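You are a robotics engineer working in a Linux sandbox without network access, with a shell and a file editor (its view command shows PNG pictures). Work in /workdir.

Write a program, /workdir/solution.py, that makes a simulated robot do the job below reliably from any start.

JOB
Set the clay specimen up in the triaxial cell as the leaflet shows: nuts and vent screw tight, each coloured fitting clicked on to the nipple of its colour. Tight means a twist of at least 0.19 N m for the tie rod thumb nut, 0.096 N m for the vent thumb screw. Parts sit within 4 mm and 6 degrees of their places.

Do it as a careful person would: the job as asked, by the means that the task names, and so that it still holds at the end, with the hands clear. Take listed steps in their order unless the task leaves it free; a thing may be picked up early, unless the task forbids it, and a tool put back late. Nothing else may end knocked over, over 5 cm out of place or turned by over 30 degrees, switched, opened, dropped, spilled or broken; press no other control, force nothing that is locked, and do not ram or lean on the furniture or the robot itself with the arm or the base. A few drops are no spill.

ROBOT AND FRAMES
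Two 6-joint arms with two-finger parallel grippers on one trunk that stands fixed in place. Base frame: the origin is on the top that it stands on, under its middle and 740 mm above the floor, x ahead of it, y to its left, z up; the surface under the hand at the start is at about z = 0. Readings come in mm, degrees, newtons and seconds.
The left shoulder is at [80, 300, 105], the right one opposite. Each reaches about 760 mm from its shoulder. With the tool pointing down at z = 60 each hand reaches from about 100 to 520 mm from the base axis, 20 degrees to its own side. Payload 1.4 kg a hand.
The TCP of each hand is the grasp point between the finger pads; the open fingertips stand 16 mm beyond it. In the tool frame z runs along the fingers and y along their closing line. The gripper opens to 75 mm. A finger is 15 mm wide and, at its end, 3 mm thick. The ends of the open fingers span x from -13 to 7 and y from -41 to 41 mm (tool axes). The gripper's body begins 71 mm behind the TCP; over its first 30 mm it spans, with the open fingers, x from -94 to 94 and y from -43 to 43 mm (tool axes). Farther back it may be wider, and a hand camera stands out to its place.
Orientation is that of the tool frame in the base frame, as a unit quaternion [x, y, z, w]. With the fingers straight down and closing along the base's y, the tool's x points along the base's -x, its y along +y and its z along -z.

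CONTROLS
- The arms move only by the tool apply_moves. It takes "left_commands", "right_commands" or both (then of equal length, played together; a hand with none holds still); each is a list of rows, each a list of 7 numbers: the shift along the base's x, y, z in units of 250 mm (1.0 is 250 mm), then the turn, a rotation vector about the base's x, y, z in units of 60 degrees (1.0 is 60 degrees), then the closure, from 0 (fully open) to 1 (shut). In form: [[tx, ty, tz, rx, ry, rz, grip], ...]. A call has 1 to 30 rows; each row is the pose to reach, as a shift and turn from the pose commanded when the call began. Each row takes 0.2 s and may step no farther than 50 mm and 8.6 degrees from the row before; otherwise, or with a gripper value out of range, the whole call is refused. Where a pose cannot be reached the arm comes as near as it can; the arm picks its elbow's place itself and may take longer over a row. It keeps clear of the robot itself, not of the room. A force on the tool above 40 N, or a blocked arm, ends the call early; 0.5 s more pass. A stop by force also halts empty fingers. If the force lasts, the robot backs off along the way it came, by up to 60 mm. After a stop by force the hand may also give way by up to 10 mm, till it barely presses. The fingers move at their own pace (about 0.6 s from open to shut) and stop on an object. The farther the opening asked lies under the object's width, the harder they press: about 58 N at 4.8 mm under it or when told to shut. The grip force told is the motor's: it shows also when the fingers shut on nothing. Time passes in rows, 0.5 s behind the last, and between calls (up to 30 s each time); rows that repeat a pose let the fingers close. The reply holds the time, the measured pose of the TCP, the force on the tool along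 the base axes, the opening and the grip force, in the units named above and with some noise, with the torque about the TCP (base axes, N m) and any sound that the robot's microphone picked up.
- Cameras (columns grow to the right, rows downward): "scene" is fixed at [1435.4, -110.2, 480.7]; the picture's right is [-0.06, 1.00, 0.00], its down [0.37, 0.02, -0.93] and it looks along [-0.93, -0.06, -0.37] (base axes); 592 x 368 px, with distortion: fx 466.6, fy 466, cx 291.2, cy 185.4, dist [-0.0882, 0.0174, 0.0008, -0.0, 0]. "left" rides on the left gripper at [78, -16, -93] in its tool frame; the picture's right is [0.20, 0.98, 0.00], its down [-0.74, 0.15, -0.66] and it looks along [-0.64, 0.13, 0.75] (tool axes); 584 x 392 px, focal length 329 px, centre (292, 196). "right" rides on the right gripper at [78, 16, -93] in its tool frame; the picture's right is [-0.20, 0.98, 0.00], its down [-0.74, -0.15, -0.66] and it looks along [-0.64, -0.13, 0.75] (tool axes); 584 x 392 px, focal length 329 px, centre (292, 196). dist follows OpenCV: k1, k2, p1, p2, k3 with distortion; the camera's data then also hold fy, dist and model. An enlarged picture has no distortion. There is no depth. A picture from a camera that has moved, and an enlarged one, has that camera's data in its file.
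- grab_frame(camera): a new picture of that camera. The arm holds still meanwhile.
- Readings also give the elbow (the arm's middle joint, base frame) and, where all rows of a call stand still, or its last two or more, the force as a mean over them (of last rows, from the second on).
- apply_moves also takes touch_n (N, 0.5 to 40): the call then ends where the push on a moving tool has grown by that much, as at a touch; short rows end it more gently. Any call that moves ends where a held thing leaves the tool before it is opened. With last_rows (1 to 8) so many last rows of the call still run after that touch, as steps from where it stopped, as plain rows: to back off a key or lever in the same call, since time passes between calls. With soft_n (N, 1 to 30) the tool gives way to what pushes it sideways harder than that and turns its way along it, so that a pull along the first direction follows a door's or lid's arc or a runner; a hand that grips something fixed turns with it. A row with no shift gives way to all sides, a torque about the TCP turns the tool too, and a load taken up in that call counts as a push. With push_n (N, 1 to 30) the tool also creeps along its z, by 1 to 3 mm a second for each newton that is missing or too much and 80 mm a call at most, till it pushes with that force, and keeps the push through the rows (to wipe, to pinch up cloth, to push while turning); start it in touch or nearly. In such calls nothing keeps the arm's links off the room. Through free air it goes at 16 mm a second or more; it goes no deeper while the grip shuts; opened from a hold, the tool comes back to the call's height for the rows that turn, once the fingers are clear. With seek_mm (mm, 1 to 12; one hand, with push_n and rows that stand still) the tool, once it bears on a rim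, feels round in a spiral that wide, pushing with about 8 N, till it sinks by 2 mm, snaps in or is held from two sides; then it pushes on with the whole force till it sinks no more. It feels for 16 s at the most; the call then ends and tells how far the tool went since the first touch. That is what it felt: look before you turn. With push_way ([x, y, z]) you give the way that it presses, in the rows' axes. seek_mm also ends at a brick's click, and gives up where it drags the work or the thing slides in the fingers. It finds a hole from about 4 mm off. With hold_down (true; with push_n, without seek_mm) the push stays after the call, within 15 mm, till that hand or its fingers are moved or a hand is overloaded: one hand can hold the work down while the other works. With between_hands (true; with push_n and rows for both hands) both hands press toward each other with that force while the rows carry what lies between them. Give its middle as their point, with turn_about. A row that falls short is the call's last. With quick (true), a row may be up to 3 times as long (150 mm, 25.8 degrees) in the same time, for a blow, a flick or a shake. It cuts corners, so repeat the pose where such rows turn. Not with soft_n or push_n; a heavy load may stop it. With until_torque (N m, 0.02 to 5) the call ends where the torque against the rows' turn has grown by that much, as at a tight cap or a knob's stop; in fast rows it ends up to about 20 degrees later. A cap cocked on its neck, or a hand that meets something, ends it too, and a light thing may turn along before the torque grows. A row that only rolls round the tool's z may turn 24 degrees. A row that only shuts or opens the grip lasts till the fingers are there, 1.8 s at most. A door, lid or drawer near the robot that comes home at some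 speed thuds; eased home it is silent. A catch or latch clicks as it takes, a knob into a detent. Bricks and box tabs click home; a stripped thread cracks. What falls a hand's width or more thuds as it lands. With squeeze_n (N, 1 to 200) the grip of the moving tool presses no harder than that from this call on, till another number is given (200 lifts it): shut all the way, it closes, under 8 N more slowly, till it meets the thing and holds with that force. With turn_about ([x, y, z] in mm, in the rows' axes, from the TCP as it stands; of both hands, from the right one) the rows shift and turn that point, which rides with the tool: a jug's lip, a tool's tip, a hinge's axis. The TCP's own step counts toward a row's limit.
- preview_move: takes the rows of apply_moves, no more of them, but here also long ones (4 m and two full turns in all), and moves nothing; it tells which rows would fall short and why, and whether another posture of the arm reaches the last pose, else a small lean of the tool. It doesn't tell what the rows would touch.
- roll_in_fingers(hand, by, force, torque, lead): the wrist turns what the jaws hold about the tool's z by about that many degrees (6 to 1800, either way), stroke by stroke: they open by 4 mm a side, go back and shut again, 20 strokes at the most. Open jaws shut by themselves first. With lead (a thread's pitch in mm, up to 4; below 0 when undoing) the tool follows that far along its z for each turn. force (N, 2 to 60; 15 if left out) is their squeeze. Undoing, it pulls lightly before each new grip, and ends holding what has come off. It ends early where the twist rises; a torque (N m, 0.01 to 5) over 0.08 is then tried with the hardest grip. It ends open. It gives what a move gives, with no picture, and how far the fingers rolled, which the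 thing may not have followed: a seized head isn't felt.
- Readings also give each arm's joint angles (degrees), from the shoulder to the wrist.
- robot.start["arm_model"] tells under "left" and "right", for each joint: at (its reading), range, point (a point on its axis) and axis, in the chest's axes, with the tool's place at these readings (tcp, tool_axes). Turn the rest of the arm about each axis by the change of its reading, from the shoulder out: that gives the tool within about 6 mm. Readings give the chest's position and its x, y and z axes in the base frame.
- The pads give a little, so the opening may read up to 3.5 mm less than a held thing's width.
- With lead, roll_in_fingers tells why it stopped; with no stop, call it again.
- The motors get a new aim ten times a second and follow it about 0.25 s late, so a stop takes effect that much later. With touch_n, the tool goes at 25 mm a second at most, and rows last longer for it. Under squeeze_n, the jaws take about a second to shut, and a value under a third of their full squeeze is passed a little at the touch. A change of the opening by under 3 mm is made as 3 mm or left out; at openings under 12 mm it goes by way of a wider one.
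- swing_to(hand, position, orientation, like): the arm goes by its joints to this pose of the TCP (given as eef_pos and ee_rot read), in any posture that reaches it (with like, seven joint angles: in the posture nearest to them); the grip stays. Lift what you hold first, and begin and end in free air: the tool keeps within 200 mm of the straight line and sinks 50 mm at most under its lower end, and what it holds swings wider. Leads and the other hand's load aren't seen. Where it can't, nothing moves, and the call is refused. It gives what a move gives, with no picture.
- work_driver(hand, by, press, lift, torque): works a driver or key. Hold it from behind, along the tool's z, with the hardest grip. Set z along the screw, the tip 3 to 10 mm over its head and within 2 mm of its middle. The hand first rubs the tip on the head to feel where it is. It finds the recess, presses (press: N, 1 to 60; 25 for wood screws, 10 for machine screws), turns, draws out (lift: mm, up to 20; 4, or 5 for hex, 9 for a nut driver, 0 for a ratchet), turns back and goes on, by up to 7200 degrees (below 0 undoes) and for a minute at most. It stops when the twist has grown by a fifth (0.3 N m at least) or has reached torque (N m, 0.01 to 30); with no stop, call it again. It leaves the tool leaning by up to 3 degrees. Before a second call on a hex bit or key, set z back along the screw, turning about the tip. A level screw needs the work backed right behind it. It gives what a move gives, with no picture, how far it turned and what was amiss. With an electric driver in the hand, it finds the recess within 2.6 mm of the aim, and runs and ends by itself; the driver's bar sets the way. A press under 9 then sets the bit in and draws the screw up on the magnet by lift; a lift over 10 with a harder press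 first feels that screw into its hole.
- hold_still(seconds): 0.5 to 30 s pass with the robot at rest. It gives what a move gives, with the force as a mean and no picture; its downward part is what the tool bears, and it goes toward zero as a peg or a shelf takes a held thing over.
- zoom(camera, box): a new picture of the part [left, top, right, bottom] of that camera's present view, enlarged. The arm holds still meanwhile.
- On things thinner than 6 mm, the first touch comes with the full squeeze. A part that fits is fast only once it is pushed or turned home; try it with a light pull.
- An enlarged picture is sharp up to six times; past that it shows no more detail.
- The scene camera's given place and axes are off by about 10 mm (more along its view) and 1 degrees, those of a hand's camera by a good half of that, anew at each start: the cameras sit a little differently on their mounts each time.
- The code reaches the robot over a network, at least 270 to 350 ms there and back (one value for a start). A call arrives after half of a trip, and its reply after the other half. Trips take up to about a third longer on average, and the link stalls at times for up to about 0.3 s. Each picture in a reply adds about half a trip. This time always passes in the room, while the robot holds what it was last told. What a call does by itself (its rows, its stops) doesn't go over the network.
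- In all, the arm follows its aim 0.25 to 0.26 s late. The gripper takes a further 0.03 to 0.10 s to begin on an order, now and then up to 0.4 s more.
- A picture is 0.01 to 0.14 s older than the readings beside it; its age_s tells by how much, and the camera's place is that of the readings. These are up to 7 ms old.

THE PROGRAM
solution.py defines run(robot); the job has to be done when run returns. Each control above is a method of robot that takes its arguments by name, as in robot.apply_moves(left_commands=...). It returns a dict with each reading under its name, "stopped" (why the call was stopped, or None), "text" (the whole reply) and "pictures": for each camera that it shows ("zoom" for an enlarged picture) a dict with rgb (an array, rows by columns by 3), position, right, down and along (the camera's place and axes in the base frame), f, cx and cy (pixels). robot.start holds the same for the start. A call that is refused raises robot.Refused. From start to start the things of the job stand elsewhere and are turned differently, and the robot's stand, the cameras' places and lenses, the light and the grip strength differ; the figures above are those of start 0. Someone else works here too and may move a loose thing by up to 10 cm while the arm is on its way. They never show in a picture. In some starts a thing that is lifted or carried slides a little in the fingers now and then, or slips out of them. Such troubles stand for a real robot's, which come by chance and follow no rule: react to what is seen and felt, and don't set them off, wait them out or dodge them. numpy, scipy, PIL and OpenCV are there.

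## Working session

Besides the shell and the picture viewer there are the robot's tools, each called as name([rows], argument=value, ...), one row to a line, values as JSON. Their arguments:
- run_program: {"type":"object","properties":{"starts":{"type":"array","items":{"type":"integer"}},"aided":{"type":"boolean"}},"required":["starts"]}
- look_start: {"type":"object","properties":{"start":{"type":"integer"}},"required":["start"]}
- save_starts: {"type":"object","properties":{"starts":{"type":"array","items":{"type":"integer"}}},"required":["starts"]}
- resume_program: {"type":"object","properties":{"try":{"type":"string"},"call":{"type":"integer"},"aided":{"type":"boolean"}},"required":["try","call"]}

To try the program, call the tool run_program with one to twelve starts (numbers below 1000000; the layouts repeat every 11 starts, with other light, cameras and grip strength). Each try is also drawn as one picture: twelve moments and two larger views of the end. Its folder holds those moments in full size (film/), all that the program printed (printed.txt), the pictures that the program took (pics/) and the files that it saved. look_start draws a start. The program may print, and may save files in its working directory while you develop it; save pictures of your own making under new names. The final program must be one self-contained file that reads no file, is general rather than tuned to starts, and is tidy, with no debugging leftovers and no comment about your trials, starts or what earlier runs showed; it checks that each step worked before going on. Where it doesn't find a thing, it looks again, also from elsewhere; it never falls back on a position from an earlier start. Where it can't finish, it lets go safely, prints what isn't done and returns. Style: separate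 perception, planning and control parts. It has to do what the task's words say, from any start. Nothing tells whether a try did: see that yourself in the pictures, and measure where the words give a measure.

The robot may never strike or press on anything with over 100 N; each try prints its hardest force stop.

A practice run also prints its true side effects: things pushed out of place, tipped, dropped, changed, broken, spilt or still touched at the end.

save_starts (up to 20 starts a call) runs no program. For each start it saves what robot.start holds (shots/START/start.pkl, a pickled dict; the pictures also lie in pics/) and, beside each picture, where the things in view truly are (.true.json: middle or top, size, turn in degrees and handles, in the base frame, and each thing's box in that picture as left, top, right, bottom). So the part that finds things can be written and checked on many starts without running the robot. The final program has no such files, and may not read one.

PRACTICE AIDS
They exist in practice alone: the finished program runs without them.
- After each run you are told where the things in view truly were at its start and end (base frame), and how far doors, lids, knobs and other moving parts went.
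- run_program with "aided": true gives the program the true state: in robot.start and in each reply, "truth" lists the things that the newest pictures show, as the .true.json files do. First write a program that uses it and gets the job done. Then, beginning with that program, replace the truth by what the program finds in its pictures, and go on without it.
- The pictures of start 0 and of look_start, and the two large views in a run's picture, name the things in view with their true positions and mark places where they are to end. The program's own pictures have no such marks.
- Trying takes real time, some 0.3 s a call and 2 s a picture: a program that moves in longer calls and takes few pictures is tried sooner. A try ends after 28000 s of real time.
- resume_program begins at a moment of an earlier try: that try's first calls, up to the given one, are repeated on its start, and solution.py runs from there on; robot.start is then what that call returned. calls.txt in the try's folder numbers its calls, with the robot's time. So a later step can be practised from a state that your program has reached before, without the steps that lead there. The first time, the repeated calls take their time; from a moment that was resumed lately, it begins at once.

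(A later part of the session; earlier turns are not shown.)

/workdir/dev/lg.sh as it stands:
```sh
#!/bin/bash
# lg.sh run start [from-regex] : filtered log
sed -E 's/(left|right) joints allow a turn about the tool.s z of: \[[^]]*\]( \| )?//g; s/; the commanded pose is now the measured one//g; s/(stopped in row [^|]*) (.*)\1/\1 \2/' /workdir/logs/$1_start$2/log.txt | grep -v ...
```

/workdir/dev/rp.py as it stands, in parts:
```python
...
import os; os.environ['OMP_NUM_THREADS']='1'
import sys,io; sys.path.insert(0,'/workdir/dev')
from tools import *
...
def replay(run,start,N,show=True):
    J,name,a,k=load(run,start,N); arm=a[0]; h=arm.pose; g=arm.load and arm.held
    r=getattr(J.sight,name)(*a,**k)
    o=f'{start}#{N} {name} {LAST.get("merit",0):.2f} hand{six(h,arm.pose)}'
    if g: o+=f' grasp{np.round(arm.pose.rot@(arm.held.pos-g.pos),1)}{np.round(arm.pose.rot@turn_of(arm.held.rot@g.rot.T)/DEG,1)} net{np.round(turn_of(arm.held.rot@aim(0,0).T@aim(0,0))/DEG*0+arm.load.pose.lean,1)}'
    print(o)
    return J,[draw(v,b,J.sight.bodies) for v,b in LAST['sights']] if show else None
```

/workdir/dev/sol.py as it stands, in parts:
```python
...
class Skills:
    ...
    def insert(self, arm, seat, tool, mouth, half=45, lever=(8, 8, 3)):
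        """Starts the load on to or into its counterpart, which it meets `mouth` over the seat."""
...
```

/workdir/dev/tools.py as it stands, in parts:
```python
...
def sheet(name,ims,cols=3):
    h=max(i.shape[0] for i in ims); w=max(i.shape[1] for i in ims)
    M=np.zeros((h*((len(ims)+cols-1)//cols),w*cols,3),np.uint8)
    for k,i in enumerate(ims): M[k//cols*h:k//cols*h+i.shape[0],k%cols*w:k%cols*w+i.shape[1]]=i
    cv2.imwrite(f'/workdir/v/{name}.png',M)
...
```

```bash
cd /workdir && W=330 dev/lg.sh 063 331 'pile_disc.122' | head -50; echo; W=260 dev/lg.sh 063 333 "connect..blue" | head -14
```

```text
## pile_disc(122.0,) try0 t608 c403 real688
  at r[ 671.5 -264.9   64.1] miss[0.1 3.5 0.3] c405 w53.5 
  look#37 c408 True [0.96] 1s hand[-1.3  0.5  1.4][-0.  -1.5 -0.1] disc[-0.4 -0.1  0. ]-1E[-5.5  0.6  0. ]
  settle 0.9 6,1.0 1.1,0.2,1.5 -0.5,-0.3,-2.6 0.3,-0.7,-0.4 0.2,-0.9,-0.0
  shut 36.8 miss[-1.2 -0.8 -3.1] F15.2
  close_on disc az0 t49 True
  in_hand#38 c417  [0.94] 0s grasp[-1.6  0.   1.4][-0.4 -1.5  0. ]
  at r[ 301.2 -108.8  144. ] miss[-2.6 -0.8 -0.5] c418 w36.4 
  in_hand#39 c419  [0.98] 0s grasp[-0.6  0.3 -0. ][-0.1  0.2 -0. ]
  settle 1.5 -1.1,-0.9,-0.5
  look#40 c423 True [0.97] 1s hand[ 1.3 -0.7  0. ][-0.3 -0.1  0.2] grasp[ 0.3  0.  -0. ][ 0.4  0.1 -0. ]E[-3.6  0.4 -0.3]
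  look#41 c439 True [0.94] 1s hand[0.8 0.7 0.6][ 0.1 -0.  -0.1] grasp[0.4 0.3 0. ][-0.  -0.4 -0. ]E[-3.1  0.6  0.3]
  settle 0.5 .2,-0.2 -0.2,-0.5,0.2 0.5,-0.2,0.5 -0.8,1.4,0.7 -0.2,0.4,0.3
  press 2 miss[2.8 1.1 4.8] F[0.4 0.6 3.3] tilt48/47 0.5,-0.9,0.1 1.2,-0.3,1.6 2.4,-0.1,3.2 2.8,0.0,4.3 2.7,0.7,5.5
  !!! the disc does not go down on its seat pile_disc>pile>install>put_on_pile>stack>lower>bear_down 
## pile_disc(122.0,) try1 t673 c448 real746
  at r[ 305.4 -109.5  146.9] miss[-0.5 -0.4  2.4] c451 w36.4 
  in_hand#42 c452  [0.95] 0s grasp[-0.5  0.1 -0. ][ 0.1  0.2 -0. ]
  settle 1.5 -1.3,-0.6,-0.3
  look#43 c456 True [0.97] 1s hand[ 1.7 -0.7  0. ][-0.3 -0.2  0.2] grasp[ 0.1 -0.2 -0. ][ 0.1  0.3 -0. ]E[-3.9  1.3 -0.3]
  look#44 c472 True [0.91] 1s hand[0.2 0.7 0.7][-0.1  0.2 -0.1] grasp[ 0.6 -0.   0. ][-0.4 -0.5  0. ]E[-2.9  1.1  0.5]
  settle 0.8 .3,-0.0 1.5,1.4,-0.5 0.2,1.7,0.3 -0.7,1.0,0.3 -0.4,-0.5,-0.5
  press 2 miss[1.9 0.1 4.7] F[-0.6  0.   3.2] tilt48/47 -0.4,-0.5,0.9 0.6,0.1,2.3 1.1,0.3,3.0 1.8,-0.0,4.4 1.6,0.0,5.8
  !!! the disc does not go down on its seat pile_disc>pile>install>put_on_pile>stack>lower>bear_down 
## pile_disc(122.0,) try2 t711 c482 real787
  at r[ 304.4 -108.2  143.3] miss[-1.1  0.9 -1.2] c485 w36.4 
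  in_hand#45 c486  [0.91] 0s grasp[-0.8  0.1  0.3][ 0.1 -0.6 -0. ]
  settle 1.1 -2.7,-0.6,-4.4 -1.0,-0.2,-3.3 0.2,0.7,-0.9
  look#46 c492 True [0.95] 1s hand[ 1.9 -0.6  0.3][-0.4 -0.   0.2] grasp[ 0.7 -0.2 -0.4][ 0.   0.9 -0. ]E[-2.8  0.8  0.1]
  look#47 c508 True [0.87] 1s hand[0.1 0.4 0.8][-0.1  0.7 -0.2] grasp[0.3 0.4 0.1][-0.1 -0.4  0. ]E[-2.3  0.7  0.8]
  settle 0.6 -0.2,0.3 0.2,0.3,-1.1 0.3,1.5,0.1 -0.5,0.9,-0.0 -0.2,0.6,0.1
  press 2 miss[2.8 0.2 5.1] F[-0.6 -1.1  3.6] tilt48/47 -0.0,0.4,0.7 1.5,0.8,2.1 1.8,0.4,3.4 2.4,0.3,4.8 2.0,-0.2,6.2
  !!! the disc does not go down on its seat pile_disc>pile>install>put_on_pile>stack>lower>bear_down 
## pile_disc(122.0,) try3 t751 c518 real825
  at r[ 305.8 -110.9  144.8] miss[ 0.3 -1.6  0.2] c521 w36.4 
  in_hand#48 c522  [0.92] 0s grasp[-1.2  0.1  0.4][ 0.1 -0.8  0. ]
  settle 1.7 -2.3,0.0,-3.6 -0.8,0.4,-3.2 0.1,1.0,-1.3
  look#49 c528 True [0.88] 1s hand[ 2.2 -0.4  0.5][-0.4 -0.   0.2] grasp[ 0.8 -0.4 -0.4][ 0.   1.2 -0. ]E[-3.2  1.  -0.2]
  look#50 c544 True [0.8] 1s hand[-1.   0.4  0.1][-0.5  0.3 -0.2] grasp[0.3 0.1 0.1][-0.2 -0.5  0. ]E[-3.5  1.   0.4]
  settle 0.9 .0 -0.1,-0.1,-1.3 -0.1,-0.4,-1.2 0.2,-1.0,-1.2 0.4,-0.8,-0.0
  press 2 miss[2.3 1.1 4.3] F[-0.5 -1.   1.5] tilt47/47 0.4,-0.4,1.3 -0.0,-0.7,1.7 0.9,0.2,2.8 2.3,1.2,4.1 1.9,0.9,5.5
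  !!! the disc does not go down on its seat pile_disc>pile>install>put_on_pile>stack>lower>bear_down 
  at r[207.2 200.2  34.4] miss[ 2.4 -0.1 -1.2] c560 w36.4 
  in_hand#51 c561  [1.0] 0s grasp[-0.6 -0.4  0. ][-0.   0.3  0. ]
  settle 1.5 1.2,0.4,0.8 1.1,0.3,0.6 1.1,0.4,0.6 1.0,0.4,0.5 1.2,0.3,0.8
  press 2 miss[0.9 1.4 6.7] F[-1.5 -2.8  4.3] tilt47/47 1.1,0.4,1.8 1.0,0.3,3.1 0.7,0.6,4.6 0.4,1.0,6.0 0.3,1.0,7.3
  press 0 miss[1.4 0.7 1.2] F[-0.1  1.8 -0.1] tilt47/47 
  released disc at [213.6 202.1   0. ] off[ 3.6 -2.9  0. ] t819
  at r[ 352.5 -301.8  294. ] miss[ 2.5 -1.9 -1. ] c577 w54.6 
  at l[340.8 375.9 296. ] miss[0.7 0.9 1. ] c578 w33.9 

## connect('blue',) try0 t146 c90 real178
  at l[440.5  80.6  67.8] miss[-0.3 -1.7  0.3] c92 w40.0 
  look#6 c95 True [0.96] 1s hand[1.2 1.4 0.4][0.2 0.4 0.3] blue[-1.4  0.5 -0.1]-0E[-44.1 162.3 -27.1]
  settle 0.7 1.6 -0.3,0.8,-1.6 -0.2,0.7,-1.5 -0.4,0.4,-1.3 -0.5,-0.2,-0.5
  shut 19.8 miss[-0.4 -0.9 -0.4] F59.1
  close_on blue az-30 t28 True
  in_hand#7 c104  [0.69] 1s grasp[  3.   -1.  -15.8][ -5.7 -14.5  -0.1]
  !!! the blue cannot go to its seat as it is held connect>way_to>azimuth 
## connect('blue',) try1 t169 c104 real199
  !!! the blue cannot go to its seat as it is held connect>way_to>azimuth 
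## connect('blue',) try2 t169 c104 real199
  !!! the blue cannot go to its seat as it is held connect>way_to>azimuth 
## connect('blue',) try3 t169 c104 real199
  !!! the blue cannot go to its seat as it is held connect>way_to>azimuth 
```

```bash
cd /workdir && cat src/b_parts.py src/d_sight.py
```

```text
# =====================================================================================
# The parts. Each has its origin at the middle of its foot and z along its axis.
# =====================================================================================
PLATE_TOP, SPIGOT_TOP, PEDESTAL_TOP, ROD_TOP = 22.0, 29.0, 38.0, 198.0
RODS = [58.0 * heading(a * DEG)[:2] for a in (90, 210, 330)]
NIPPLES = {'yellow': (52.0, -102.0), 'blue': (0.0, -102.0), 'red': (-52.0, -102.0)}
NIPPLE_FOOT, NIPPLE_TOP = 26.5, 39.5
VENT_HOLE = (0.0, -33.0)
HEAD_THICK, BOSS_TOP = 13.0, 35.0
CHAMBER_HEIGHT = 142.0
HEAD_TOP = PLATE_TOP + CHAMBER_HEIGHT + HEAD_THICK
NUT_SEAT = HEAD_TOP + 3
RAM_FOOT, BOSS_MOUTH, HOLDER_DEPTH = PEDESTAL_TOP + 108, HEAD_TOP - HEAD_THICK + BOSS_TOP, 30.0
FITTING_HEIGHT = {'yellow': 50.0, 'blue': 34.0, 'red': 34.0}
BOARD_TOP = {'base': PLATE_TOP, 'tray': 8.0, 'rest': 8.0}

# What the base and the two boards carry, and where.
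CARRIED = {
    'base': [('rods', (0, 0, 0))],
    'rest': [('disc', (-70, 0, 16)), ('disc', (0, 0, 16)), ('pad', (70, 0, 16))],
    'tray': [*(('nut', (x, 0, 8)) for x in (-60, 0, 60)), *(('washer', (x, -70, 17.3)) for x in (-60, 0, 60)),
             ('ram', (120, 0, 8)), ('vent screw', (120, -70, 12.5))],
}

# Logarithms of red over green, blue over green and brightness, each less that of the table.
COLOURS = {
    'table': (0, 0, 0), 'glass': (-0.03, 0.06, -0.25), 'grey': (0.12, 0.09, 0.05), 'white': (0.14, 0.05, 0.35),
    'steel': (0.12, 0.03, -0.1), 'dark': (0.11, 0.08, -1.0), 'wood': (0.3, -0.27, 0.05), 'brass': (0.3, -0.55, -0.5),
    'clay': (0.62, -0.2, -0.85), 'red': (1.05, -0.02, -0.65), 'blue': (-0.3, 0.52, -0.45),
    'yellow': (0.24, -1.1, -0.3), 'paper': (0.14, 0.04, 0.17),
}


def base_shape():
    """The cell's base, with its origin under the pedestal and the nipples towards -y."""
    shape = Shape().box((-79.7, -135.0, 0), (79.7, 79.7, PLATE_TOP))
    shape.drum(38.2, PLATE_TOP, SPIGOT_TOP - 2, rims=(True, False))
    shape.drum(18.8, SPIGOT_TOP, PEDESTAL_TOP - 0.3)
    for colour, at in NIPPLES.items():
        shape.rim(15.1, PLATE_TOP, at).drum(8.9, PLATE_TOP, NIPPLE_FOOT - 0.2, at)
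        shape.drum(3.8, NIPPLE_FOOT, NIPPLE_TOP - 1.2, at, rims=(False, True))
        shape.paint(colour, ring(12.5, PLATE_TOP + 0.5, at, 6))
    shape.paint('grey', grid((-70, 70), (-70, 0, 70), PLATE_TOP + 0.5))
    return shape.paint('grey', grid((-26, 26), (-125, -70), PLATE_TOP + 0.5)).paint('blue', ring(32, SPIGOT_TOP))


def rods_shape():
    shape = Shape()
    for at in RODS:
        shape.drum(3.85, PLATE_TOP, ROD_TOP - 0.3, at, rims=(True, False))
    return shape


def head_shape():
    shape = Shape(turns=True).drum(69.8, 0.2, HEAD_THICK - 0.2).drum(14.9, HEAD_THICK, BOSS_TOP - 0.3)
    shape.rim(6.1, BOSS_TOP).rim(3.1, HEAD_THICK, VENT_HOLE)
    for at in RODS:
        shape.rim(4.45, HEAD_THICK, at)
    shape.paint('blue', ring(62, HEAD_THICK, count=12)).paint('blue', ring(44, HEAD_THICK))
    return shape.paint('brass', column(24, 28))


def fitting_shape(colour):
    top = FITTING_HEIGHT[colour] - 1.4
    shape = Shape().drum(10.5, 0.2, 14.4).drum(10.5, 15.4, top)
    shape.drum(8.9, top, top + 1.4, rims=(False, True), outline=False)
    return shape.paint(colour, column(20, top)).paint(colour, ring(8, top, count=6)).paint(colour, ring(8, 19, count=6))


def chamber_shape():
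    shape = Shape(opaque=False).drum(45.0, 0, CHAMBER_HEIGHT, bore=39.0).rim(39.0, 0).rim(39.0, CHAMBER_HEIGHT)
    return shape.paint('glass', ring(40, 0)).paint('glass', ring(40, 35)).paint('glass', ring(40, 75))


def tray_shape():
    """The board that carries the washers, nuts, ram and vent screw, with its origin amid the nuts."""
    shape = Shape().box((-88.0, -100.0, 0), (150.0, 30.0, 8.0))
    shape.drum(16.0, 8, 38, (120, 0)).drum(14.0, 8, 19.7, (120, -70))
    return shape.paint('wood', grid((-82, -30, 30, 90, 144), (-94, -35, 24), 8))


def leaflet_shape():
    """The leaning board and the room over its foot, with its face towards -y."""
    corners = [(x, y, z) for x in (-210, 210) for y, z in ((-92, 0), (55, 265), (68, 265), (96, 0))]
    shape = Shape().block(corners)
    shape.lines = [(np.array(corners[a], float), np.array(corners[b], float))
                   for a, b in ((0, 1), (4, 5), (0, 4), (1, 5), (0, 3))]
    shape.paint('paper', [(x, -92 + 0.555 * z, z) for x in (-200, -70, 70, 200) for z in (8, 130, 255)])
    shape.paint('paper', grid(np.linspace(-200, 200, 6), -88, 8)).paint('paper', grid(-202, (-20, 30, 80), 0))
    return shape.paint('table', grid(np.linspace(-200, 200, 6), -112, 0)).paint('table', grid(-228, (-85, -30, 30, 85), 0))


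def rest_shape():
    shape = Shape().box((-100, -30, 0), (100, 30, 8))
    for x in (-70, 0, 70):
        shape.drum(13.0, 8, 16, (x, 0), rims=(True, False))
    return shape.paint('wood', grid((-95, -35, 35, 95), (-24, 24), 8))


SHAPES = {
    'base': base_shape(),
    'rods': rods_shape(),
    'head': head_shape(),
    'chamber': chamber_shape(),
    'disc': Shape().drum(18.9, 0.1, 7.9).paint('grey', ring(14, 8)),
    'specimen': Shape().drum(18.9, 0.2, 75.8).paint('clay', ring(16, 3) + ring(16, 38) + ring(16, 76)),
    'pad': Shape().drum(18.9, 0.2, 13.5).drum(10.7, 13.5, 15.8, rims=(False, True)).paint('white', ring(16, 13.5)),
    'washer': Shape().drum(10.8, 0.1, 2.9).rim(4.7, 3.0).paint('steel', ring(8, 3)),
    'nut': Shape().drum(13.15, 6.1, 15.5).rim(4.4, 16.0).paint('brass', ring(10, 15.5)),
    'ram': Shape().drum(6.0, 0, 76.0, rims=(False, False)).drum(11.0, 76.0, 89.8).paint('steel', column(45, 89)),
    'vent screw': (Shape().drum(6.0, 8.0, 34.0, rims=(False, False)).drum(10.85, 34.0, 44.8)
                   .paint('dark', ring(8, 44.8))),
    'rest': rest_shape(),
    'leaflet': leaflet_shape(),
    'trunk': Shape().drum(50, 0, 45).drum(24, 45, 900, rims=(False, False), outline=False),
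    'tray': tray_shape(),
    **{colour: fitting_shape(colour) for colour in NIPPLES},
}


class Hold(NamedTuple):
    """How a kind of part is gripped."""
    low: float        # height of the pads' lower corners over the part's foot
    width: float      # what lies between the pads
    opening: float
    squeeze: float    # newtons
    weight: float     # kilograms
    tilts: tuple      # of the tool from straight down, in degrees, the best first
    lift: float = 40.0
    off: float = 0.0  # from the part's axis to the grip, along the closing line
    at: tuple = (0.0, 0.0, 0.0)  # where that axis is


FULL_SQUEEZE = 200.0
HOLDS = {
    **{colour: Hold(height - 24, 20.8, 40, FULL_SQUEEZE, 0.03, (20, 24, 28, 32, 36, 40, 44, 48))
       for colour, height in FITTING_HEIGHT.items()},
    'chamber': Hold(129, 9, 28, FULL_SQUEEZE, 0.27, (55, 59, 51), 30, off=42),
    'specimen': Hold(50, 38, 56, 6, 0.16, (55, 51, 47, 59, 43)),
    'disc': Hold(1, 38, 54, 15, 0.02, (43, 45, 47, 49, 51, 41, 38)),
    'pad': Hold(6, 38, 54, 15, 0.03, (43, 46, 48, 50, 52, 40, 37)),
    'rest': Hold(9.5, 26, 44, 25, 0.0, (44, 47, 49, 51, 52, 40), 0, at=(70.0, 0.0, 0.0)),
    'head': Hold(16, 30, 50, FULL_SQUEEZE, 0.5, (48, 50, 45, 52, 42)),
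    'washer': Hold(-3, 21.6, 36, 20, 0.0, (42, 45, 38, 34, 48, 30)),
    'nut': Hold(6.5, 26.3, 42, 20, 0.02, (42, 45, 38, 34, 48, 30)),
    'vent screw': Hold(35.5, 21.7, 40, 20, 0.02, (45, 41, 49, 37, 33)),
    'ram': Hold(78.5, 22, 40, 25, 0.1, (45, 49, 41, 53, 37), 50),
}


class Thread(NamedTuple):
    """How a nut or screw goes on. Heights are those of its foot over its seat."""
    mouth: float    # where it meets its counterpart
    start: float    # where the thread takes
    pitch: float
    tight: float    # newton metres that the job asks for
    squeeze: float  # newtons with which the fingers give that twist without slipping


THREADS = {'nut': Thread(ROD_TOP - NUT_SEAT, 7.0, 1.25, 0.19, FULL_SQUEEZE), 'vent screw': Thread(8.0, 5.8, 1.0, 0.096, 40)}
TWIST_TO_SPARE = 0.08


# =====================================================================================
# Perception: taking pictures and keeping the model of the scene in line with them
# =====================================================================================
TABLE_AREA = ((50, -700), (950, 350))
STANDING = spread((2.5, 2.5, 0.3), 0)
IN_FINGERS = spread((2, 0.4, 2), (1.5, 5, 1.5))


class Sight:
    """The cameras, and the bodies that they have shown."""

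    def __init__(self, robot):
        self.robot, self.bodies = robot, []
        self.lens = robot.start['pictures']
        self.camera = Frame(camera_pose(self.lens['scene']))

    def enlarged(self, camera, frame, point, half):
        """A picture of what lies within about `half` millimetres of a point."""
        lens, seen = self.lens[camera], frame.pose.inverse()(point)
        size, slope = np.array(lens['rgb'].shape[1::-1]), seen[:2] / seen[2]
        middle = slope * (1 + lens.get('dist', [0])[0] * slope @ slope) * lens['f'] + (lens['cx'], lens['cy'])
        reach = size * np.clip(lens['f'] * half / seen[2] / size[0], 1 / 14, 0.499)
        middle = np.clip(middle, reach, size - reach)
        return self.robot.zoom(camera=camera, box=[*(middle - reach), *(middle + reach)])['pictures']['zoom']

    def scene_view(self, point, half, screens=()):
        return View(self.enlarged('scene', self.camera, point, half), Frame(self.camera.pose), screens)

    def hand_view(self, arm, point=None, half=None, screens=()):
        picture = (self.robot.grab_frame(camera=arm.side)['pictures'][arm.side] if point is None
                   else self.enlarged(arm.side, arm.camera, point, half))
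        return View(picture, arm.camera, [*arm.fingers, *screens])

    def panorama(self):
        """The scene camera's view, put together from enlarged pictures."""
        height, width = self.lens['scene']['rgb'].shape[:2]
        boxes = [np.multiply((x, y, x + 1 / 3, y + 1 / 3), (width, height) * 2)
                 for y in (0.163, 0.435, 0.666) for x in (0, 0.222, 0.444, 0.666)]
        tiles = [self.robot.zoom(camera='scene', box=box.tolist())['pictures']['zoom'] for box in boxes]
        return self.with_table(View(stitch(tiles), self.camera))

    def with_table(self, view):
        """Gives a view the table's colour, against which the other colours are judged."""
        points = grid(np.arange(60, 800, 18), np.arange(-420, 250, 18), 0)
        points = points[(points[:, 0] > 300) & (points[:, 1] < 100) | bool(self.bodies)]
        view.table = view.commonest(points[view.sees(points, self.bodies)])
        return view

    def survey(self):
        """Finds all the things in the scene camera's view and gives those that remain in doubt."""
        view, given, doubtful = self.panorama(), self.camera.local, []
        for name, rise in (('head', 15), ('specimen', 8), ('base', 8), ('leaflet', 0), ('rest', 3), ('tray', 3),
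                           ('yellow', 0), ('red', 0), ('blue', 0), ('chamber', 0)):
            body = Body(name, SHAPES[name], Pose())
            family = [body] + [Body(part, SHAPES[part], Pose(None, at), body) for part, at in CARRIED.get(name, ())]
            if Search([view], family, self.bodies).run(*TABLE_AREA, rise) < FOUND:
                doubtful.append(body)
            self.bodies += family
            if rise:
                self.level(view, given, doubtful)
        for body in doubtful[:]:
            family = body.family(self.bodies)
            if Search([view], family, [other for other in self.bodies if other not in family]).run(*TABLE_AREA, 2) > FOUND:
                doubtful.remove(body)
        self.centre_on_trunk(view)
        self.level(view, given, doubtful)
        return doubtful

    def centre_on_trunk(self, view):
        """Finds the foot of the robot's trunk and shifts the scene so that it is at the origin."""
        trunk, found = Body('trunk', SHAPES['trunk'], Pose()), []
        for side in range(-48, 49, 12):
            trunk.place(Pose(None, (0, side, 0)))
            fit = Fit([(view, [trunk])], {trunk: spread((15, 15, 0), 0)}, self.bodies)
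            found.append((fit.scan(trunk, spread((15, 6, 0), 0)).refine().support()[0], trunk.pose))
        trunk.place(max(found, key=lambda pair: pair[0])[1])
        self.bodies.append(trunk)
        for frame in [self.camera] + [body for body in self.bodies if body.parent is None]:
            frame.local = frame.local.shifted(-trunk.pose.pos)

    def level(self, view, given, doubtful):
        """Fits the scene camera's place and the things' places so that they all stand on the table."""
        roots = [body for body in self.bodies if body.parent is None and body.name != 'trunk']
        found = {frame: frame.local for frame in (self.camera, *roots)}
        self.camera.local = given
        for body in roots:
            body.local = upright(body.pose.pos * (1, 1, 0), body.pose.yaw)
        sure = [body for body in self.bodies if body.name != 'leaflet' and body.chain()[-1] not in doubtful]
        free = {body: spread((80, 80, 0.05), (0, 0, 8 * body.shape.turns)) for body in roots}
        fit = Fit([(view, sure)], {self.camera: spread(10, 0.8), **free}, self.bodies)
        for frame, local in found.items():
            frame.local = local
        fit.refine((3, 2))

    def learn_arm(self, arm, shots):
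        """Finds the hand camera's mount from the fingers, then the arm's errors from the things seen.

        A shot is a view with the joints' readings and their play. Gives the number of shots that fitted.
        """
        doubt, things, fitted = spread(5, 0.7), [body for body in self.bodies if body.name != 'leaflet'], 0
        Fit([(view, arm.fingers) for view, _, _ in shots], {arm.camera: doubt}).scan(
            arm.camera, doubt, 1000).refine((8, 5, 3, 2, 2))
        now = arm.joints, arm.slack
        for view, arm.joints, arm.slack in shots:
            for seed in range(4):
                arm.forget()
                doubt = 1.5 * arm.model.doubt(arm.joints, arm.factors) + spread(1.5, 0.3)
                fit = Fit([(view, things)], {arm.hand: 9 * doubt}, self.bodies)
                if fit.scan(arm.hand, doubt, 1500, seed).refine((8, 5, 3, 2, 2)).support()[0] > 0.68:
                    arm.model.learn(arm.joints, arm.factors, arm.pose, fit.information - fit.stiffness)
                    fitted += 1
                    break
        arm.joints, arm.slack = now
        arm.forget()
        return fitted

    def near(self, point, reach):
        return [body for body in self.bodies if body.name not in ('leaflet', 'trunk')
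                and norm(body.middle - point) < body.shape.extent + reach]

    @staticmethod
    def best_fit(sights, free, scans, screens, judge):
        """Fits, and scans wider and wider until the judge finds enough of the edges."""
        start, best = {frame: frame.local for frame in free}, (-1.0, None, None)
        for seed, widen in enumerate((1, 3, 8)):
            for frame, local in start.items():
                frame.local = local
            fit = Fit(sights, {frame: doubt * (widen if frame in scans else 1) for frame, doubt in free.items()}, screens)
            for frame in scans:
                fit.scan(frame, free[frame] * widen, 1200, seed)
            merit = judge(fit.refine((6, 4, 3, 2, 2))) - 0.04 * seed
            best = max(best, (merit, fit, {frame: frame.local for frame in free}), key=lambda tried: tried[0])
            if best[0] > 0.62:
                break
        merit, fit, found = best
        for frame, local in (found if merit > 0.4 else start).items():
            frame.local = local
        return merit

    def in_hand(self, arm):
        """Corrects the load's place in the fingers. Glass does not show well enough against the room for that."""
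        body = arm.load
        if body.shape.opaque:
            view = self.hand_view(arm, body.middle, 1.5 * body.shape.extent + 8)
            self.best_fit([(view, [body])], {arm.grasp: IN_FINGERS}, [arm.grasp], (), lambda fit: fit.support()[0])

    def look(self, arm, point, half, target=None, doubt=STANDING, eye=None):
        """Corrects the hand's frame, its load and the things near a point; tells whether they fitted.

        `doubt` is that of the target's place. `eye` is the other arm, if its camera sees the point too.
        """
        arm.forget()
        things, hand = self.near(point, 1.3 * half), [arm.palm]
        close, scene = self.hand_view(arm, point, half), self.scene_view(point, max(1.5 * half, 105), hand)
        sights = [(close, things), (scene, things + arm.fingers)]
        free = {arm.hand: arm.model.doubt(arm.joints, arm.factors) + spread(2.5, 0.3), scene.frame: spread(0.5, 0.03)}
        if eye:
            sights.append((self.hand_view(eye, point, max(1.3 * half, 105), hand), things + arm.fingers))
            free[eye.hand] = spread(0.5, 0.06)
        for root in {body.chain()[-1] for body in things} - {arm.hand}:
            free[root] = spread((0.8, 0.8, 0), (0, 0, 0.4 * root.shape.turns))
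        scans = [arm.hand]
        for frame, covariance in ((arm.load and arm.grasp, IN_FINGERS / 3), (target, doubt)):
            if frame:
                free[frame] = covariance
                scans.append(frame)
        main = close if close.shows(point) else scene

        def judge(fit):
            if target:
                share, count = fit.support(target, main)
                return share * min(1, count / 20)
            return min(fit.support(view=main)[0], fit.support(arm.load)[0] + 0.1 if arm.load else 1)

        merit = self.best_fit(sights, free, scans, self.bodies, judge)
        for mover in filter(None, (arm, eye)):
            mover.believe()
        return merit > 0.5

    def place_hand(self, arm, without=()):
        """Corrects the hand's frame by all that its camera shows, and gives that view."""
        arm.forget()
        view = self.hand_view(arm)
        things = [body for body in self.bodies if body.name != 'leaflet' and body not in without]
        doubt = arm.model.doubt(arm.joints, arm.factors) + spread(2.5, 0.3)
        self.best_fit([(view, things)], {arm.hand: doubt}, [arm.hand], things, lambda fit: fit.support()[0])
        arm.believe()
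        return view

    def search(self, arm, body, reach):
        """Looks for a body within `reach` of where it was, or else all over the table; tells whether it is found."""
        family, parent, before = body.family(self.bodies), body.parent, body.pose
        others = [other for other in self.bodies if other not in family]
        area = (before.pos[:2] - reach, before.pos[:2] + reach) if reach else TABLE_AREA
        views = [self.with_table(self.place_hand(arm, family)), self.panorama()]
        views[1].screens = [arm.palm, *arm.fingers]
        body.attach(None)
        if Search(views, family, others).run(*area) > FOUND:
            under = [other for other in others if other.name in BOARD_TOP
                     and other.shape.gap(other.pose.inverse()([body.pose.pos]), 3) < 3]
            body.attach(under[0] if under and body.pose.pos[2] > 3 else None)
            return True
        body.place(before)
        body.attach(parent)
        return False
```

```bash
cd /workdir && cat > /tmp/a.py <<'E'
import sys; sys.path.insert(0,'/workdir/dev')
from rp import *
ims=[]
for s,n in((333,6),(333,7),(340,14),(340,21)):
    J,i=replay(63,s,n); ims+=i
sheet('a',ims,3)
E
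timeout 300 python3 /tmp/a.py; grep -A8 "## park('chamber" logs/063_start33*/log.txt | grep -E "look|shut|close_on" | cut -c1-200
```

```text
333#6 look 0.96 hand[1.2 1.4 0.4][0.2 0.4 0.3]
333#7 in_hand 0.69 hand[0. 0. 0.][0. 0. 0.] grasp[  3.   -1.  -15.8][ -5.7 -14.5  -0.1] net[0.3 0.3 0.3]
340#14 look 0.85 hand[-2.1 -4.4 -5.4][-1.6 -0.  -1.4]
340#21 look 0.87 hand[1.7 0.2 7.3][-0.3  0.1 -0.6]
logs/063_start330/log.txt-  look#14 c193 True [0.94] 1s hand[-1.4 -0.7  0.2][-0.1 -0.1  0.3] chamber[0.5 0.2 0.3]-0E[-3.6 -2.6  0.3]
logs/063_start330/log.txt-  shut 7.0 miss[ 0.9 -0.5 -0.9] F58.0
logs/063_start330/log.txt-  close_on chamber az6 t55 True
logs/063_start331/log.txt-  look#14 c183 True [0.96] 1s hand[-0.   0.2  1.5][-0.  -0.   0.1] chamber[ 1.5 -0.4  0.2]0E[-3.8  0.5  0.2]
logs/063_start331/log.txt-  shut 6.6 miss[ 0.4 -1.   0.1] F57.4
logs/063_start331/log.txt-  close_on chamber az6 t55 True
logs/063_start332/log.txt-  look#14 c184 True [0.84] 1s hand[-2.1 -0.6  0.1][-0.2 -0.1  0.2] chamber[-0.8  0.1  0. ]0E[-5.2 -0.7  0. ]
logs/063_start332/log.txt-  shut 7.5 miss[ 0.8 -0.9 -1.1] F59.3
logs/063_start332/log.txt-  close_on chamber az12 t55 True
logs/063_start334/log.txt-  look#14 c186 True [0.93] 1s hand[-0.3  0.6  1.2][-0.  -0.1 -0.1] chamber[-0.1  0.3  0.2]0E[-4.7  2.1  0.2]
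logs/063_start334/log.txt-  shut 7.2 miss[0.9 0.3 0.2] F53.1
logs/063_start334/log.txt-  close_on chamber az12 t55 True
logs/063_start335/log.txt-  look#14 c195 True [0.88] 1s hand[-1.8 -0.5  0.7][-0.1 -0.  -0.1] chamber[0.9 0.3 0.6]-0E[-4.8 -0.8  0.6]
logs/063_start335/log.txt-  shut 6.8 miss[0.9 0.1 0. ] F56.2
logs/063_start335/log.txt-  close_on chamber az6 t55 True
logs/063_start336/log.txt-  look#14 c189 True [0.9] 1s hand[-2.5  0.   0.3][ 0.1  0.  -0.3] chamber[-0.9  0.6  0.1]-0E[-5.6 -0.   0.1]
logs/063_start336/log.txt-  shut 7.0 miss[0.7 0.8 0. ] F56.2
logs/063_start336/log.txt-  close_on chamber az6 t55 True
logs/063_start337/log.txt-  look#14 c182 True [0.86] 1s hand[-1.  -0.4  0.3][-0.2 -0.  -0.1] chamber[-1.  -0.1 -0.1]0E[-3.4  1.3 -0.1]
logs/063_start337/log.txt-  shut 7.1 miss[ 0.8 -0.1 -0.1] F49.5
logs/063_start337/log.txt-  close_on chamber az30 t55 True
logs/063_start338/log.txt-  look#14 c204 True [0.95] 1s hand[-0.9 -0.9  0.8][-0.2  0.1  0.2] chamber[0.1 0.5 0.5]0E[-4.7 -1.2  0.5]
logs/063_start338/log.txt-  shut 7.8 miss[-0.3 -1.3 -2.5] F55.1
logs/063_start338/log.txt-  close_on chamber az12 t55 True
logs/063_start339/log.txt-  look#14 c185 True [0.91] 1s hand[-3.9  1.2  0.3][-0.1  0.3 -0.2] chamber[-0.4  0.5 -0.2]0E[-6.3  0.6 -0.2]
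logs/063_start339/log.txt-  shut 7.2 miss[ 0.5 -0.4 -0.5] F54.1
logs/063_start339/log.txt-  close_on chamber az6 t55 True
```

View /workdir/v/a.png

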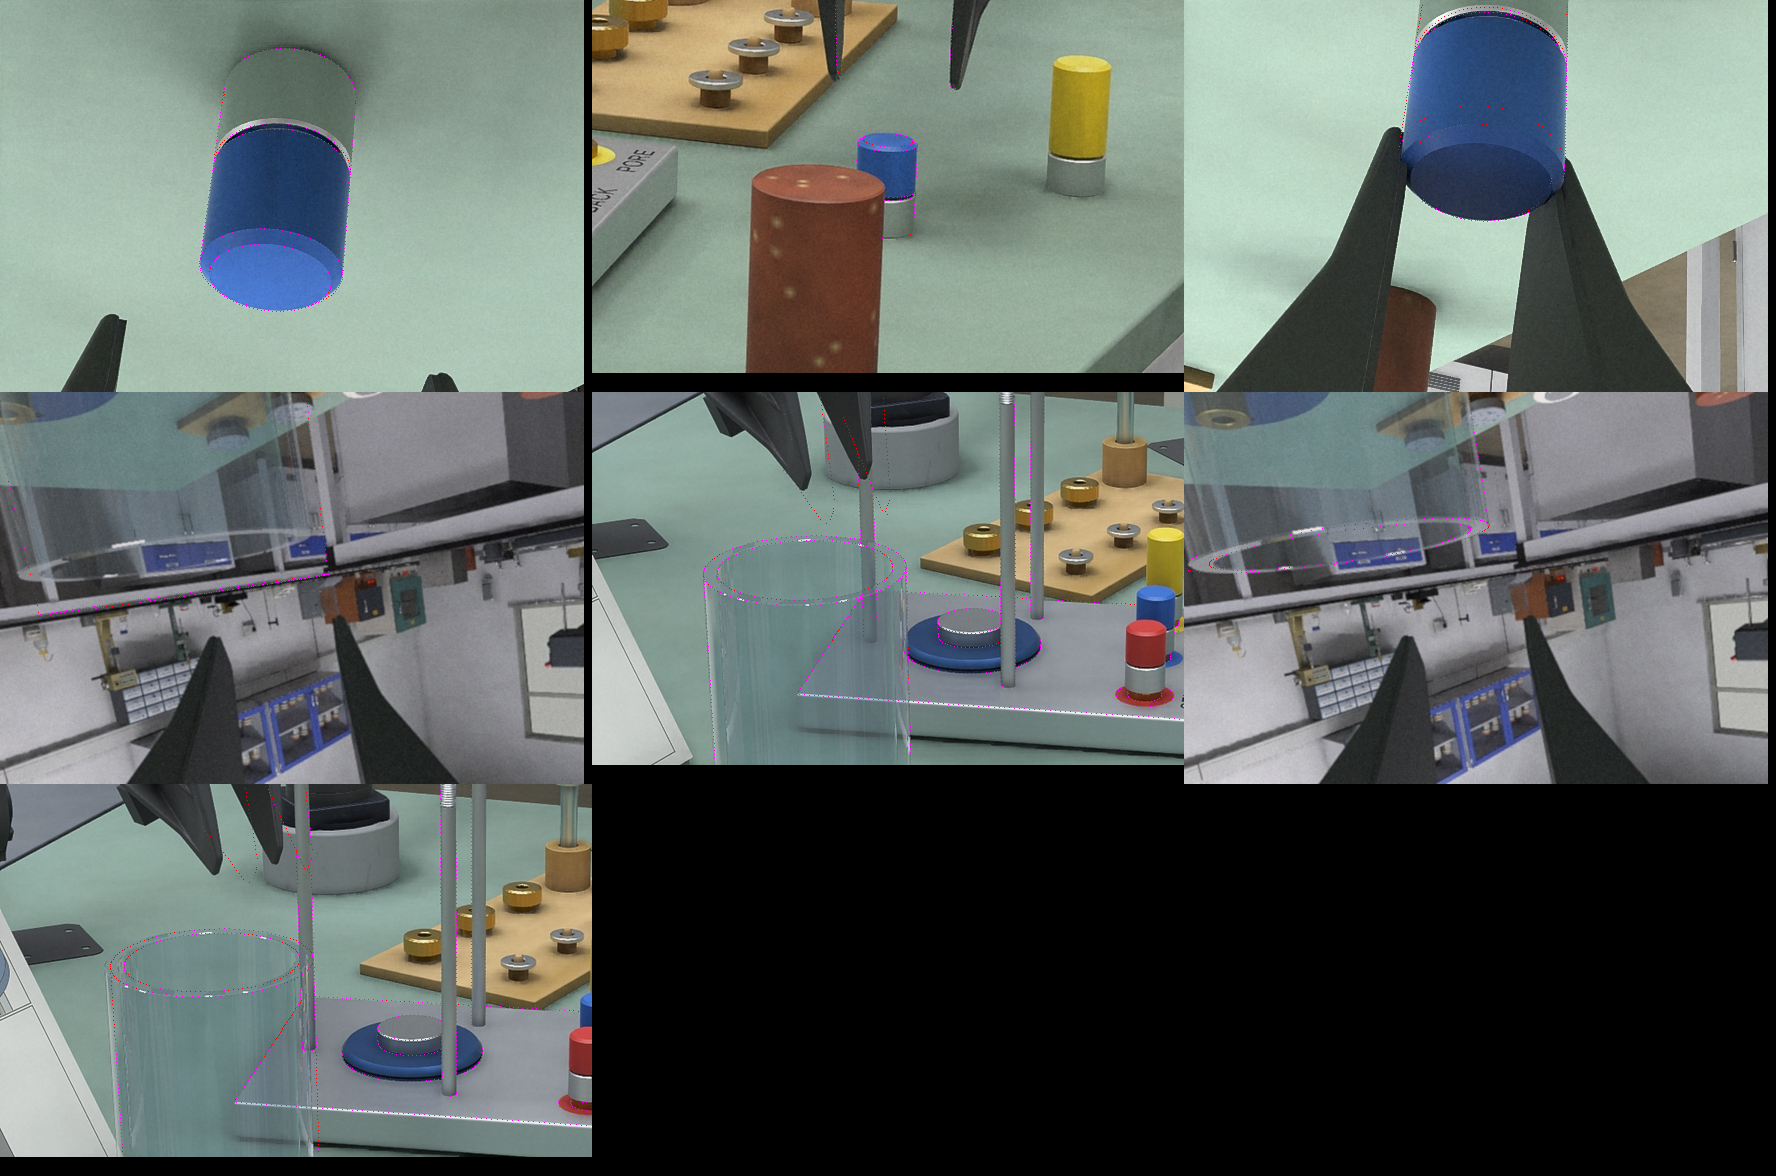

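```bash
cd /workdir && W=260 dev/lg.sh 063 340 "find_parts" "park" | head -40; grep -h learnt logs/063_*/log.txt | tr '\n' ' '; cat src/f_hand.py
```

```text
## find_parts() try0 t0 c0 real0
  survey#1 c12  [] 12s doubtful [] headE[-2.4  2.7 -0.5] specimenE[-2.2  2.9 -0. ] baseE[-2.9  2.  -0. ] yellowE[-2.1  1.5  0. ] redE[-0.5  0.6 -0. ] blueE[-2.4  2.6 -0. ] chamberE[-3.8  3.4 -0. ]
  at r[233.7 -60.6 190.4] miss[ 1.4 -0.3  0.6] c14 w74.9 
  at r[ 287.8 -199.8  215.8] miss[-1.7 -0.9  1.7] c17 w74.9 
  at r[ 261.7 -119.9  219.5] miss[ 1.4 -1.2 -1.5] c20 w74.9 
  at r[219.7 -99.6 178.8] miss[1.1 1.6 1.9] c23 w74.9 
  at r[ 229.9 -134.9  191.4] miss[-2.4  0.6  1.7] c26 w74.9 
  at r[ 262.3 -162.8  209.9] miss[-0.9 -0.1 -2.2] c29 w74.9 
  learnt 5 elbow 50
  at r[ 351.5 -298.8  291.3] miss[ 1.4  1.2 -3.7] c32 w74.9 
  at l[227.4 -81.1 189.2] miss[-1.8 -1.8 -0.5] c34 w74.9 
  at l[434.9   5.5 142.6] miss[ 0.3 -2.5  1. ] c37 w74.9 
  at l[306.9  46.6 191.7] miss[1.9 0.4 1.9] c40 w74.9 
  at l[252.    2.5 180.5] miss[ 0.9 -0.2  0.8] c43 w74.9 
  at l[271.9 -33.2 218.7] miss[-2.7 -0.2 -2.3] c46 w74.9 
  at l[381.8  81.8 180.3] miss[-0.3 -0.3  0.6] c49 w74.9 
  learnt 6 elbow 39
## connect('red',) try0 t91 c51 real87
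  at l[381.  225.   68.8] miss[ 0.3 -1.6  1.7] c53 w39.9 
  look#2 c56 True [0.95] 1s hand[ 2.  -2.5  0.4][-0.1  0.3  0.2] red[-0.9  1.   0. ]0E[-1.4  1.6  0. ]
  settle 0.5 0.2,-0.4,-0.1
  shut 20.1 miss[ 0.1 -0.4 -0.5] F53.2
  close_on red az-12 t36 True
  in_hand#3 c61  [0.97] 0s grasp[ 0.9 -0.1 -0.8][-0.   0.1  0. ]
  at l[489.7 -58.2  86.6] miss[ 1.7 -0.3  0.8] c62 w20.1 
  in_hand#4 c63  [0.95] 0s grasp[ 0.3 -0.1  0. ][-0.2 -0.3 -0. ]
  look#5 c69 True [0.8] 1s hand[-0.1 -0.   2.2][-0.6 -0.9  0.2] grasp[-0.3  0.2 -0.1][ 0.4  0.6 -0. ]E[-3.2  3.   0. ]
  insert -1.0,1.2,-3.1 -0.9,1.3,-1.8 -0.9,0.2,-3.5 -0.2,-0.4,-0.2 -0.3,-0.2,-0.6 -0.3,-0.2,0.3 -0.7,-0.4,0.3 -0.5,-0.5,1.2 -0.2,-0.8,2.3 0.4,-0.9,2.8 -0.3,-0.0,-0.3 -0.5,-0.1,0.7 -0.5,-0.1,1.7 -0.1,-0.3,1.9 -0.0,-0.4,2.2
  descend -0.3,-0.1,1.3 -0.3,-0.1,1.4
  press 10 miss[ 1.3 -1.2  1.6] F[0.2 0.6 9.8] tilt37/36 
  press 10 miss[ 1.2 -1.1  1.2] F[-2.2  0.9  9.3] tilt37/36 
  press 10 miss[ 1.3 -1.1  1.2] F[-1.9  0.6  8.7] tilt37/36 
  call89 t154 heard: snap
  press 0 miss[0.1 0.1 0.1] F[ 1.9 -1.2  1.2] tilt36/36 
  press -3 miss[-0.2  0.5 -0.5] F[ 0.2  0.5 -3.8] tilt36/36 
  press 0 miss[0.4 0.3 0.3] F[-0.3  0.7  0.9] tilt36/36 
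  released red at [491.8 -61.1  26.5] off[ 0.4  0.1 -0. ] t162
## connect('blue',) try0 t164 c94 real164
  at l[475.4  96.7  67.6] miss[ 0.2 -1.7  0.1] c97 w39.9 
  look#6 c100 True [0.93] 1s hand[ 0.8 -1.   1.8][0.2 0.5 0.3] blue[-1.   0.7 -0.1]-0E[-3.4  3.3 -0.1]
  learnt 6 elbow 42   learnt 6 elbow 42   learnt 6 elbow 44   learnt 6 elbow 32   learnt 6 elbow 32   learnt 6 elbow 38   learnt 6 elbow 32   learnt 6 elbow 32   learnt 6 elbow 34   learnt 6 elbow 40   learnt 6 elbow 44   learnt 6 elbow 32   learnt 6 elbow 33   learnt 6 elbow 36   learnt 6 elbow 52   learnt 6 elbow 32   learnt 6 elbow 39   learnt 6 elbow 33   learnt 6 elbow 48   learnt 6 elbow 41   learnt 5 elbow 50   learnt 6 elbow 39 

def finger_shape(sign):
    """One finger in the tool's axes, with its pad at y = 0."""
    named = dict(tip=(6.2, -0.36, 15.4), heel=(-6.1, -0.24, 14.7), tip_back=(6.2, 2.82, 15.4),
                 heel_back=(-6.1, 2.82, 14.7), front=(6.7, 2.73, -46.8), rear=(-47.2, 1.6, -31.8),
                 rear_back=(-47.7, 12.8, -31.8), bend=(6.1, 7.7, -11.6), rib=(6.1, 20.4, -41.8))
    at = {name: np.multiply(point, (1, sign, 1)) for name, point in named.items()}
    root = np.multiply([(7, 3, -62), (7, 26, -62), (7, 26, -50), (-60, 26, -50), (-60, 3, -62), (-60, 26, -62)],
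                       (1, sign, 1))
    shape = Shape().block([point for name, point in at.items() if name != 'rib'])
    shape.block([at['bend'], at['front'], at['rear'], at['rear_back'], *root])
    for a, b in (('tip', 'front'), ('heel', 'rear'), ('tip', 'heel'), ('tip_back', 'bend'),
                 ('bend', 'rib'), ('tip', 'tip_back')):
        trim = unit(at[b] - at[a]) * (1.5 if norm(at[b] - at[a]) > 8 else 0.7)
        shape.lines.append((at[a] + trim, at[b] - trim))
    tail = [(x, y * sign, z) for x, z in ((-48, -32), (-60, -62), (-93, -53), (-93, -62)) for y in (8, 25)]
    return shape.block(tail)


def palm_shape(side):
    """The gripper's rails and motor and the camera on its stalk, in the tool's axes."""
    shape = Shape().box((-88, -44, -86), (0, 44, -58), edges=False)
    shape.box((-98, -17, -114), (-70, 17, -86), edges=False).drum(30, -195, -86, (-44, 0))
    cube = camera_mount(side)([(x, y, z) for x in (-13, 13) for y in (-11, 11) for z in (-26, -2)])
    stalk = [np.add(end, (0, y, z)) for end in (cube.mean(axis=0), (-44, 0, -120)) for y in (-4, 4) for z in (-4, 4)]
    return shape.block(cube).block(stalk)


class ArmModel:
    """Where the tool truly is for given joint readings, learnt from the hand camera's pictures.

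    The unknowns come in sixes: the tool's seat on the wrist, the arm's seat on the table,
    the joints' zeros, their give under load and their play. The last three are a shift of
    the tool that the joints make up between them.
    """
    MEAN = np.r_[np.zeros(18), 0, 0.045, 0.08, 0.33, 0.8, 0.3, 0.13, 0.01, 0.01, 0.02, 0.03, 0.02, 0, 0, 0]
    SIGMA = np.r_[0.8, 0.8, 0.8, 0.5, 0.5, 0.5, 4, 4, 2, 0.8, 0.8, 0.5, 1.5, 1.0, 1.5, 4.0, 2.5, 3.0,
                  1e-3, 0.02, 0.05, 0.1, 0.5, 0.3, 0.05, 0.02, 0.02, 0.03, 0.03, 0.03, 16, 12, 6]
    UNITS = np.array([1, 1, 1, DEG, DEG, DEG])
    SCATTER = spread(0.5, 0.09)
    STRAIGHTEST = 40.0

    def __init__(self, side):
        self.side = side
        self.adopt(self.MEAN)
        self.covariance = np.diag(self.SIGMA ** 2)
        self.samples = []

    def torques(self, joints, load=0.0):
        tool, points, axes = arm_chain(self.side, joints)
        masses = np.array([0, 1.2, 0.9, 0.45, 0.4, 0.6, load])
        middles = np.vstack([points[0], (points[1:4] + points[2:5]) / 2,
                             tool([(-44, 0, -160), (-44, 0, -85), (0, 0, 0)])])
        moments = np.array([masses[j:] @ (middles[j:] - points[j]) for j in range(6)])
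        return 9.81e-3 * (moments[:, 0] * axes[:, 1] - moments[:, 1] * axes[:, 0])

    def shares(self, joints):
        """The joints' turns that shift the tool by a millimetre along each axis."""
        lever = levers(self.side, joints)
        return lever @ np.linalg.inv(lever.T @ lever + 0.012 ** 2 * np.eye(6))[:, :3] / 1000 / DEG

    def adopt(self, values):
        foot = Pose(None, arm_root(self.side) * (1, 1, 0))
        self.values, self.zeros, self.give, self.shift = values, values[12:18], values[18:24], values[30:]
        self.tool_seat = Pose().nudged(values[:6] * self.UNITS)
        self.trim = Pose()
        self.arm_seat = foot.nudged(values[6:12] * self.UNITS) @ foot.inverse()
        stretched = np.array([0, 60, self.STRAIGHTEST, 30, 90, 0])
        self.elbow_limit = self.STRAIGHTEST + max(self.shares(stretched)[2] @ self.shift, -8)

    def factors(self, joints, slack=np.zeros(6), load=0.0, push=0.0):
        """How the true joint angles change with the unknowns."""
        return np.hstack([np.eye(6), np.diag(self.torques(joints, load) - push), -np.diag(slack), self.shares(joints)])

    def true_joints(self, joints, factors):
        return joints + factors @ self.values[12:]

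    def predict(self, joints, factors):
        """The tool's true pose and how it changes, along its own axes, with the unknowns."""
        tool, points, axes = arm_chain(self.side, self.true_joints(joints, factors))
        tool = tool @ self.tool_seat

        def turning(about, directions):
            return DEG * np.c_[np.cross(directions, tool.pos - about) @ tool.rot, directions @ tool.rot].T

        slopes = np.hstack([np.diag(self.UNITS), np.r_[tool.rot.T, np.zeros((3, 3))],
                            turning(arm_root(self.side) * (1, 1, 0), np.eye(3)), turning(points, axes) @ factors])
        return self.arm_seat @ tool, slopes

    def doubt(self, joints, factors):
        slopes = self.predict(joints, factors)[1]
        return slopes @ self.covariance @ slopes.T + self.SCATTER

    def learn(self, joints, factors, seen, information):
        """Adds a pose of the tool that a picture gave and estimates the unknowns again."""
        weight = np.linalg.solve(np.eye(6) + information @ self.SCATTER, information)
        self.samples.append((joints, factors, seen, weight))
        for _ in range(3):
            total, pull = np.diag(self.SIGMA ** -2.0), (self.MEAN - self.values) / self.SIGMA ** 2
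            for joints, factors, seen, weight in self.samples:
                pose, slopes = self.predict(joints, factors)
                miss = pose.step_to(seen)
                if len(self.samples) > 4:
                    weight = weight / (1 + miss @ weight @ miss / 25)
                total += slopes.T @ weight @ slopes
                pull += slopes.T @ weight @ miss
            self.covariance = np.linalg.inv(total)
            self.adopt(self.values + self.covariance @ pull)

    def chain(self, true):
        """The tool's pose and the joints' places and axes for true joint angles."""
        tool, points, axes = arm_chain(self.side, true)
        return self.arm_seat @ tool @ self.tool_seat @ self.trim, self.arm_seat(points), axes

    def solve(self, pose):
        """The true joint angles that give the tool this pose, or None."""
        return solve_joints(self.side, self.arm_seat.inverse() @ pose @ (self.tool_seat @ self.trim).inverse())

    def reading(self, true, load=0.0, push=0.0):
        """What the joints read, play aside, at these true angles."""
        joints = true - self.zeros
        for _ in range(20):
            miss = true - self.true_joints(joints, self.factors(joints, load=load, push=push))
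            joints = joints + miss
            if np.abs(miss).max() < 0.01 or joints[2] < self.STRAIGHTEST - 6:
                break
        return joints

    def room(self, true):
        """How many degrees a posture is from the joints' stops and from a straight elbow."""
        if true is None:
            return -90.0
        return min(joint_room(true), joint_room(true - self.zeros), true[2] - self.elbow_limit)
```

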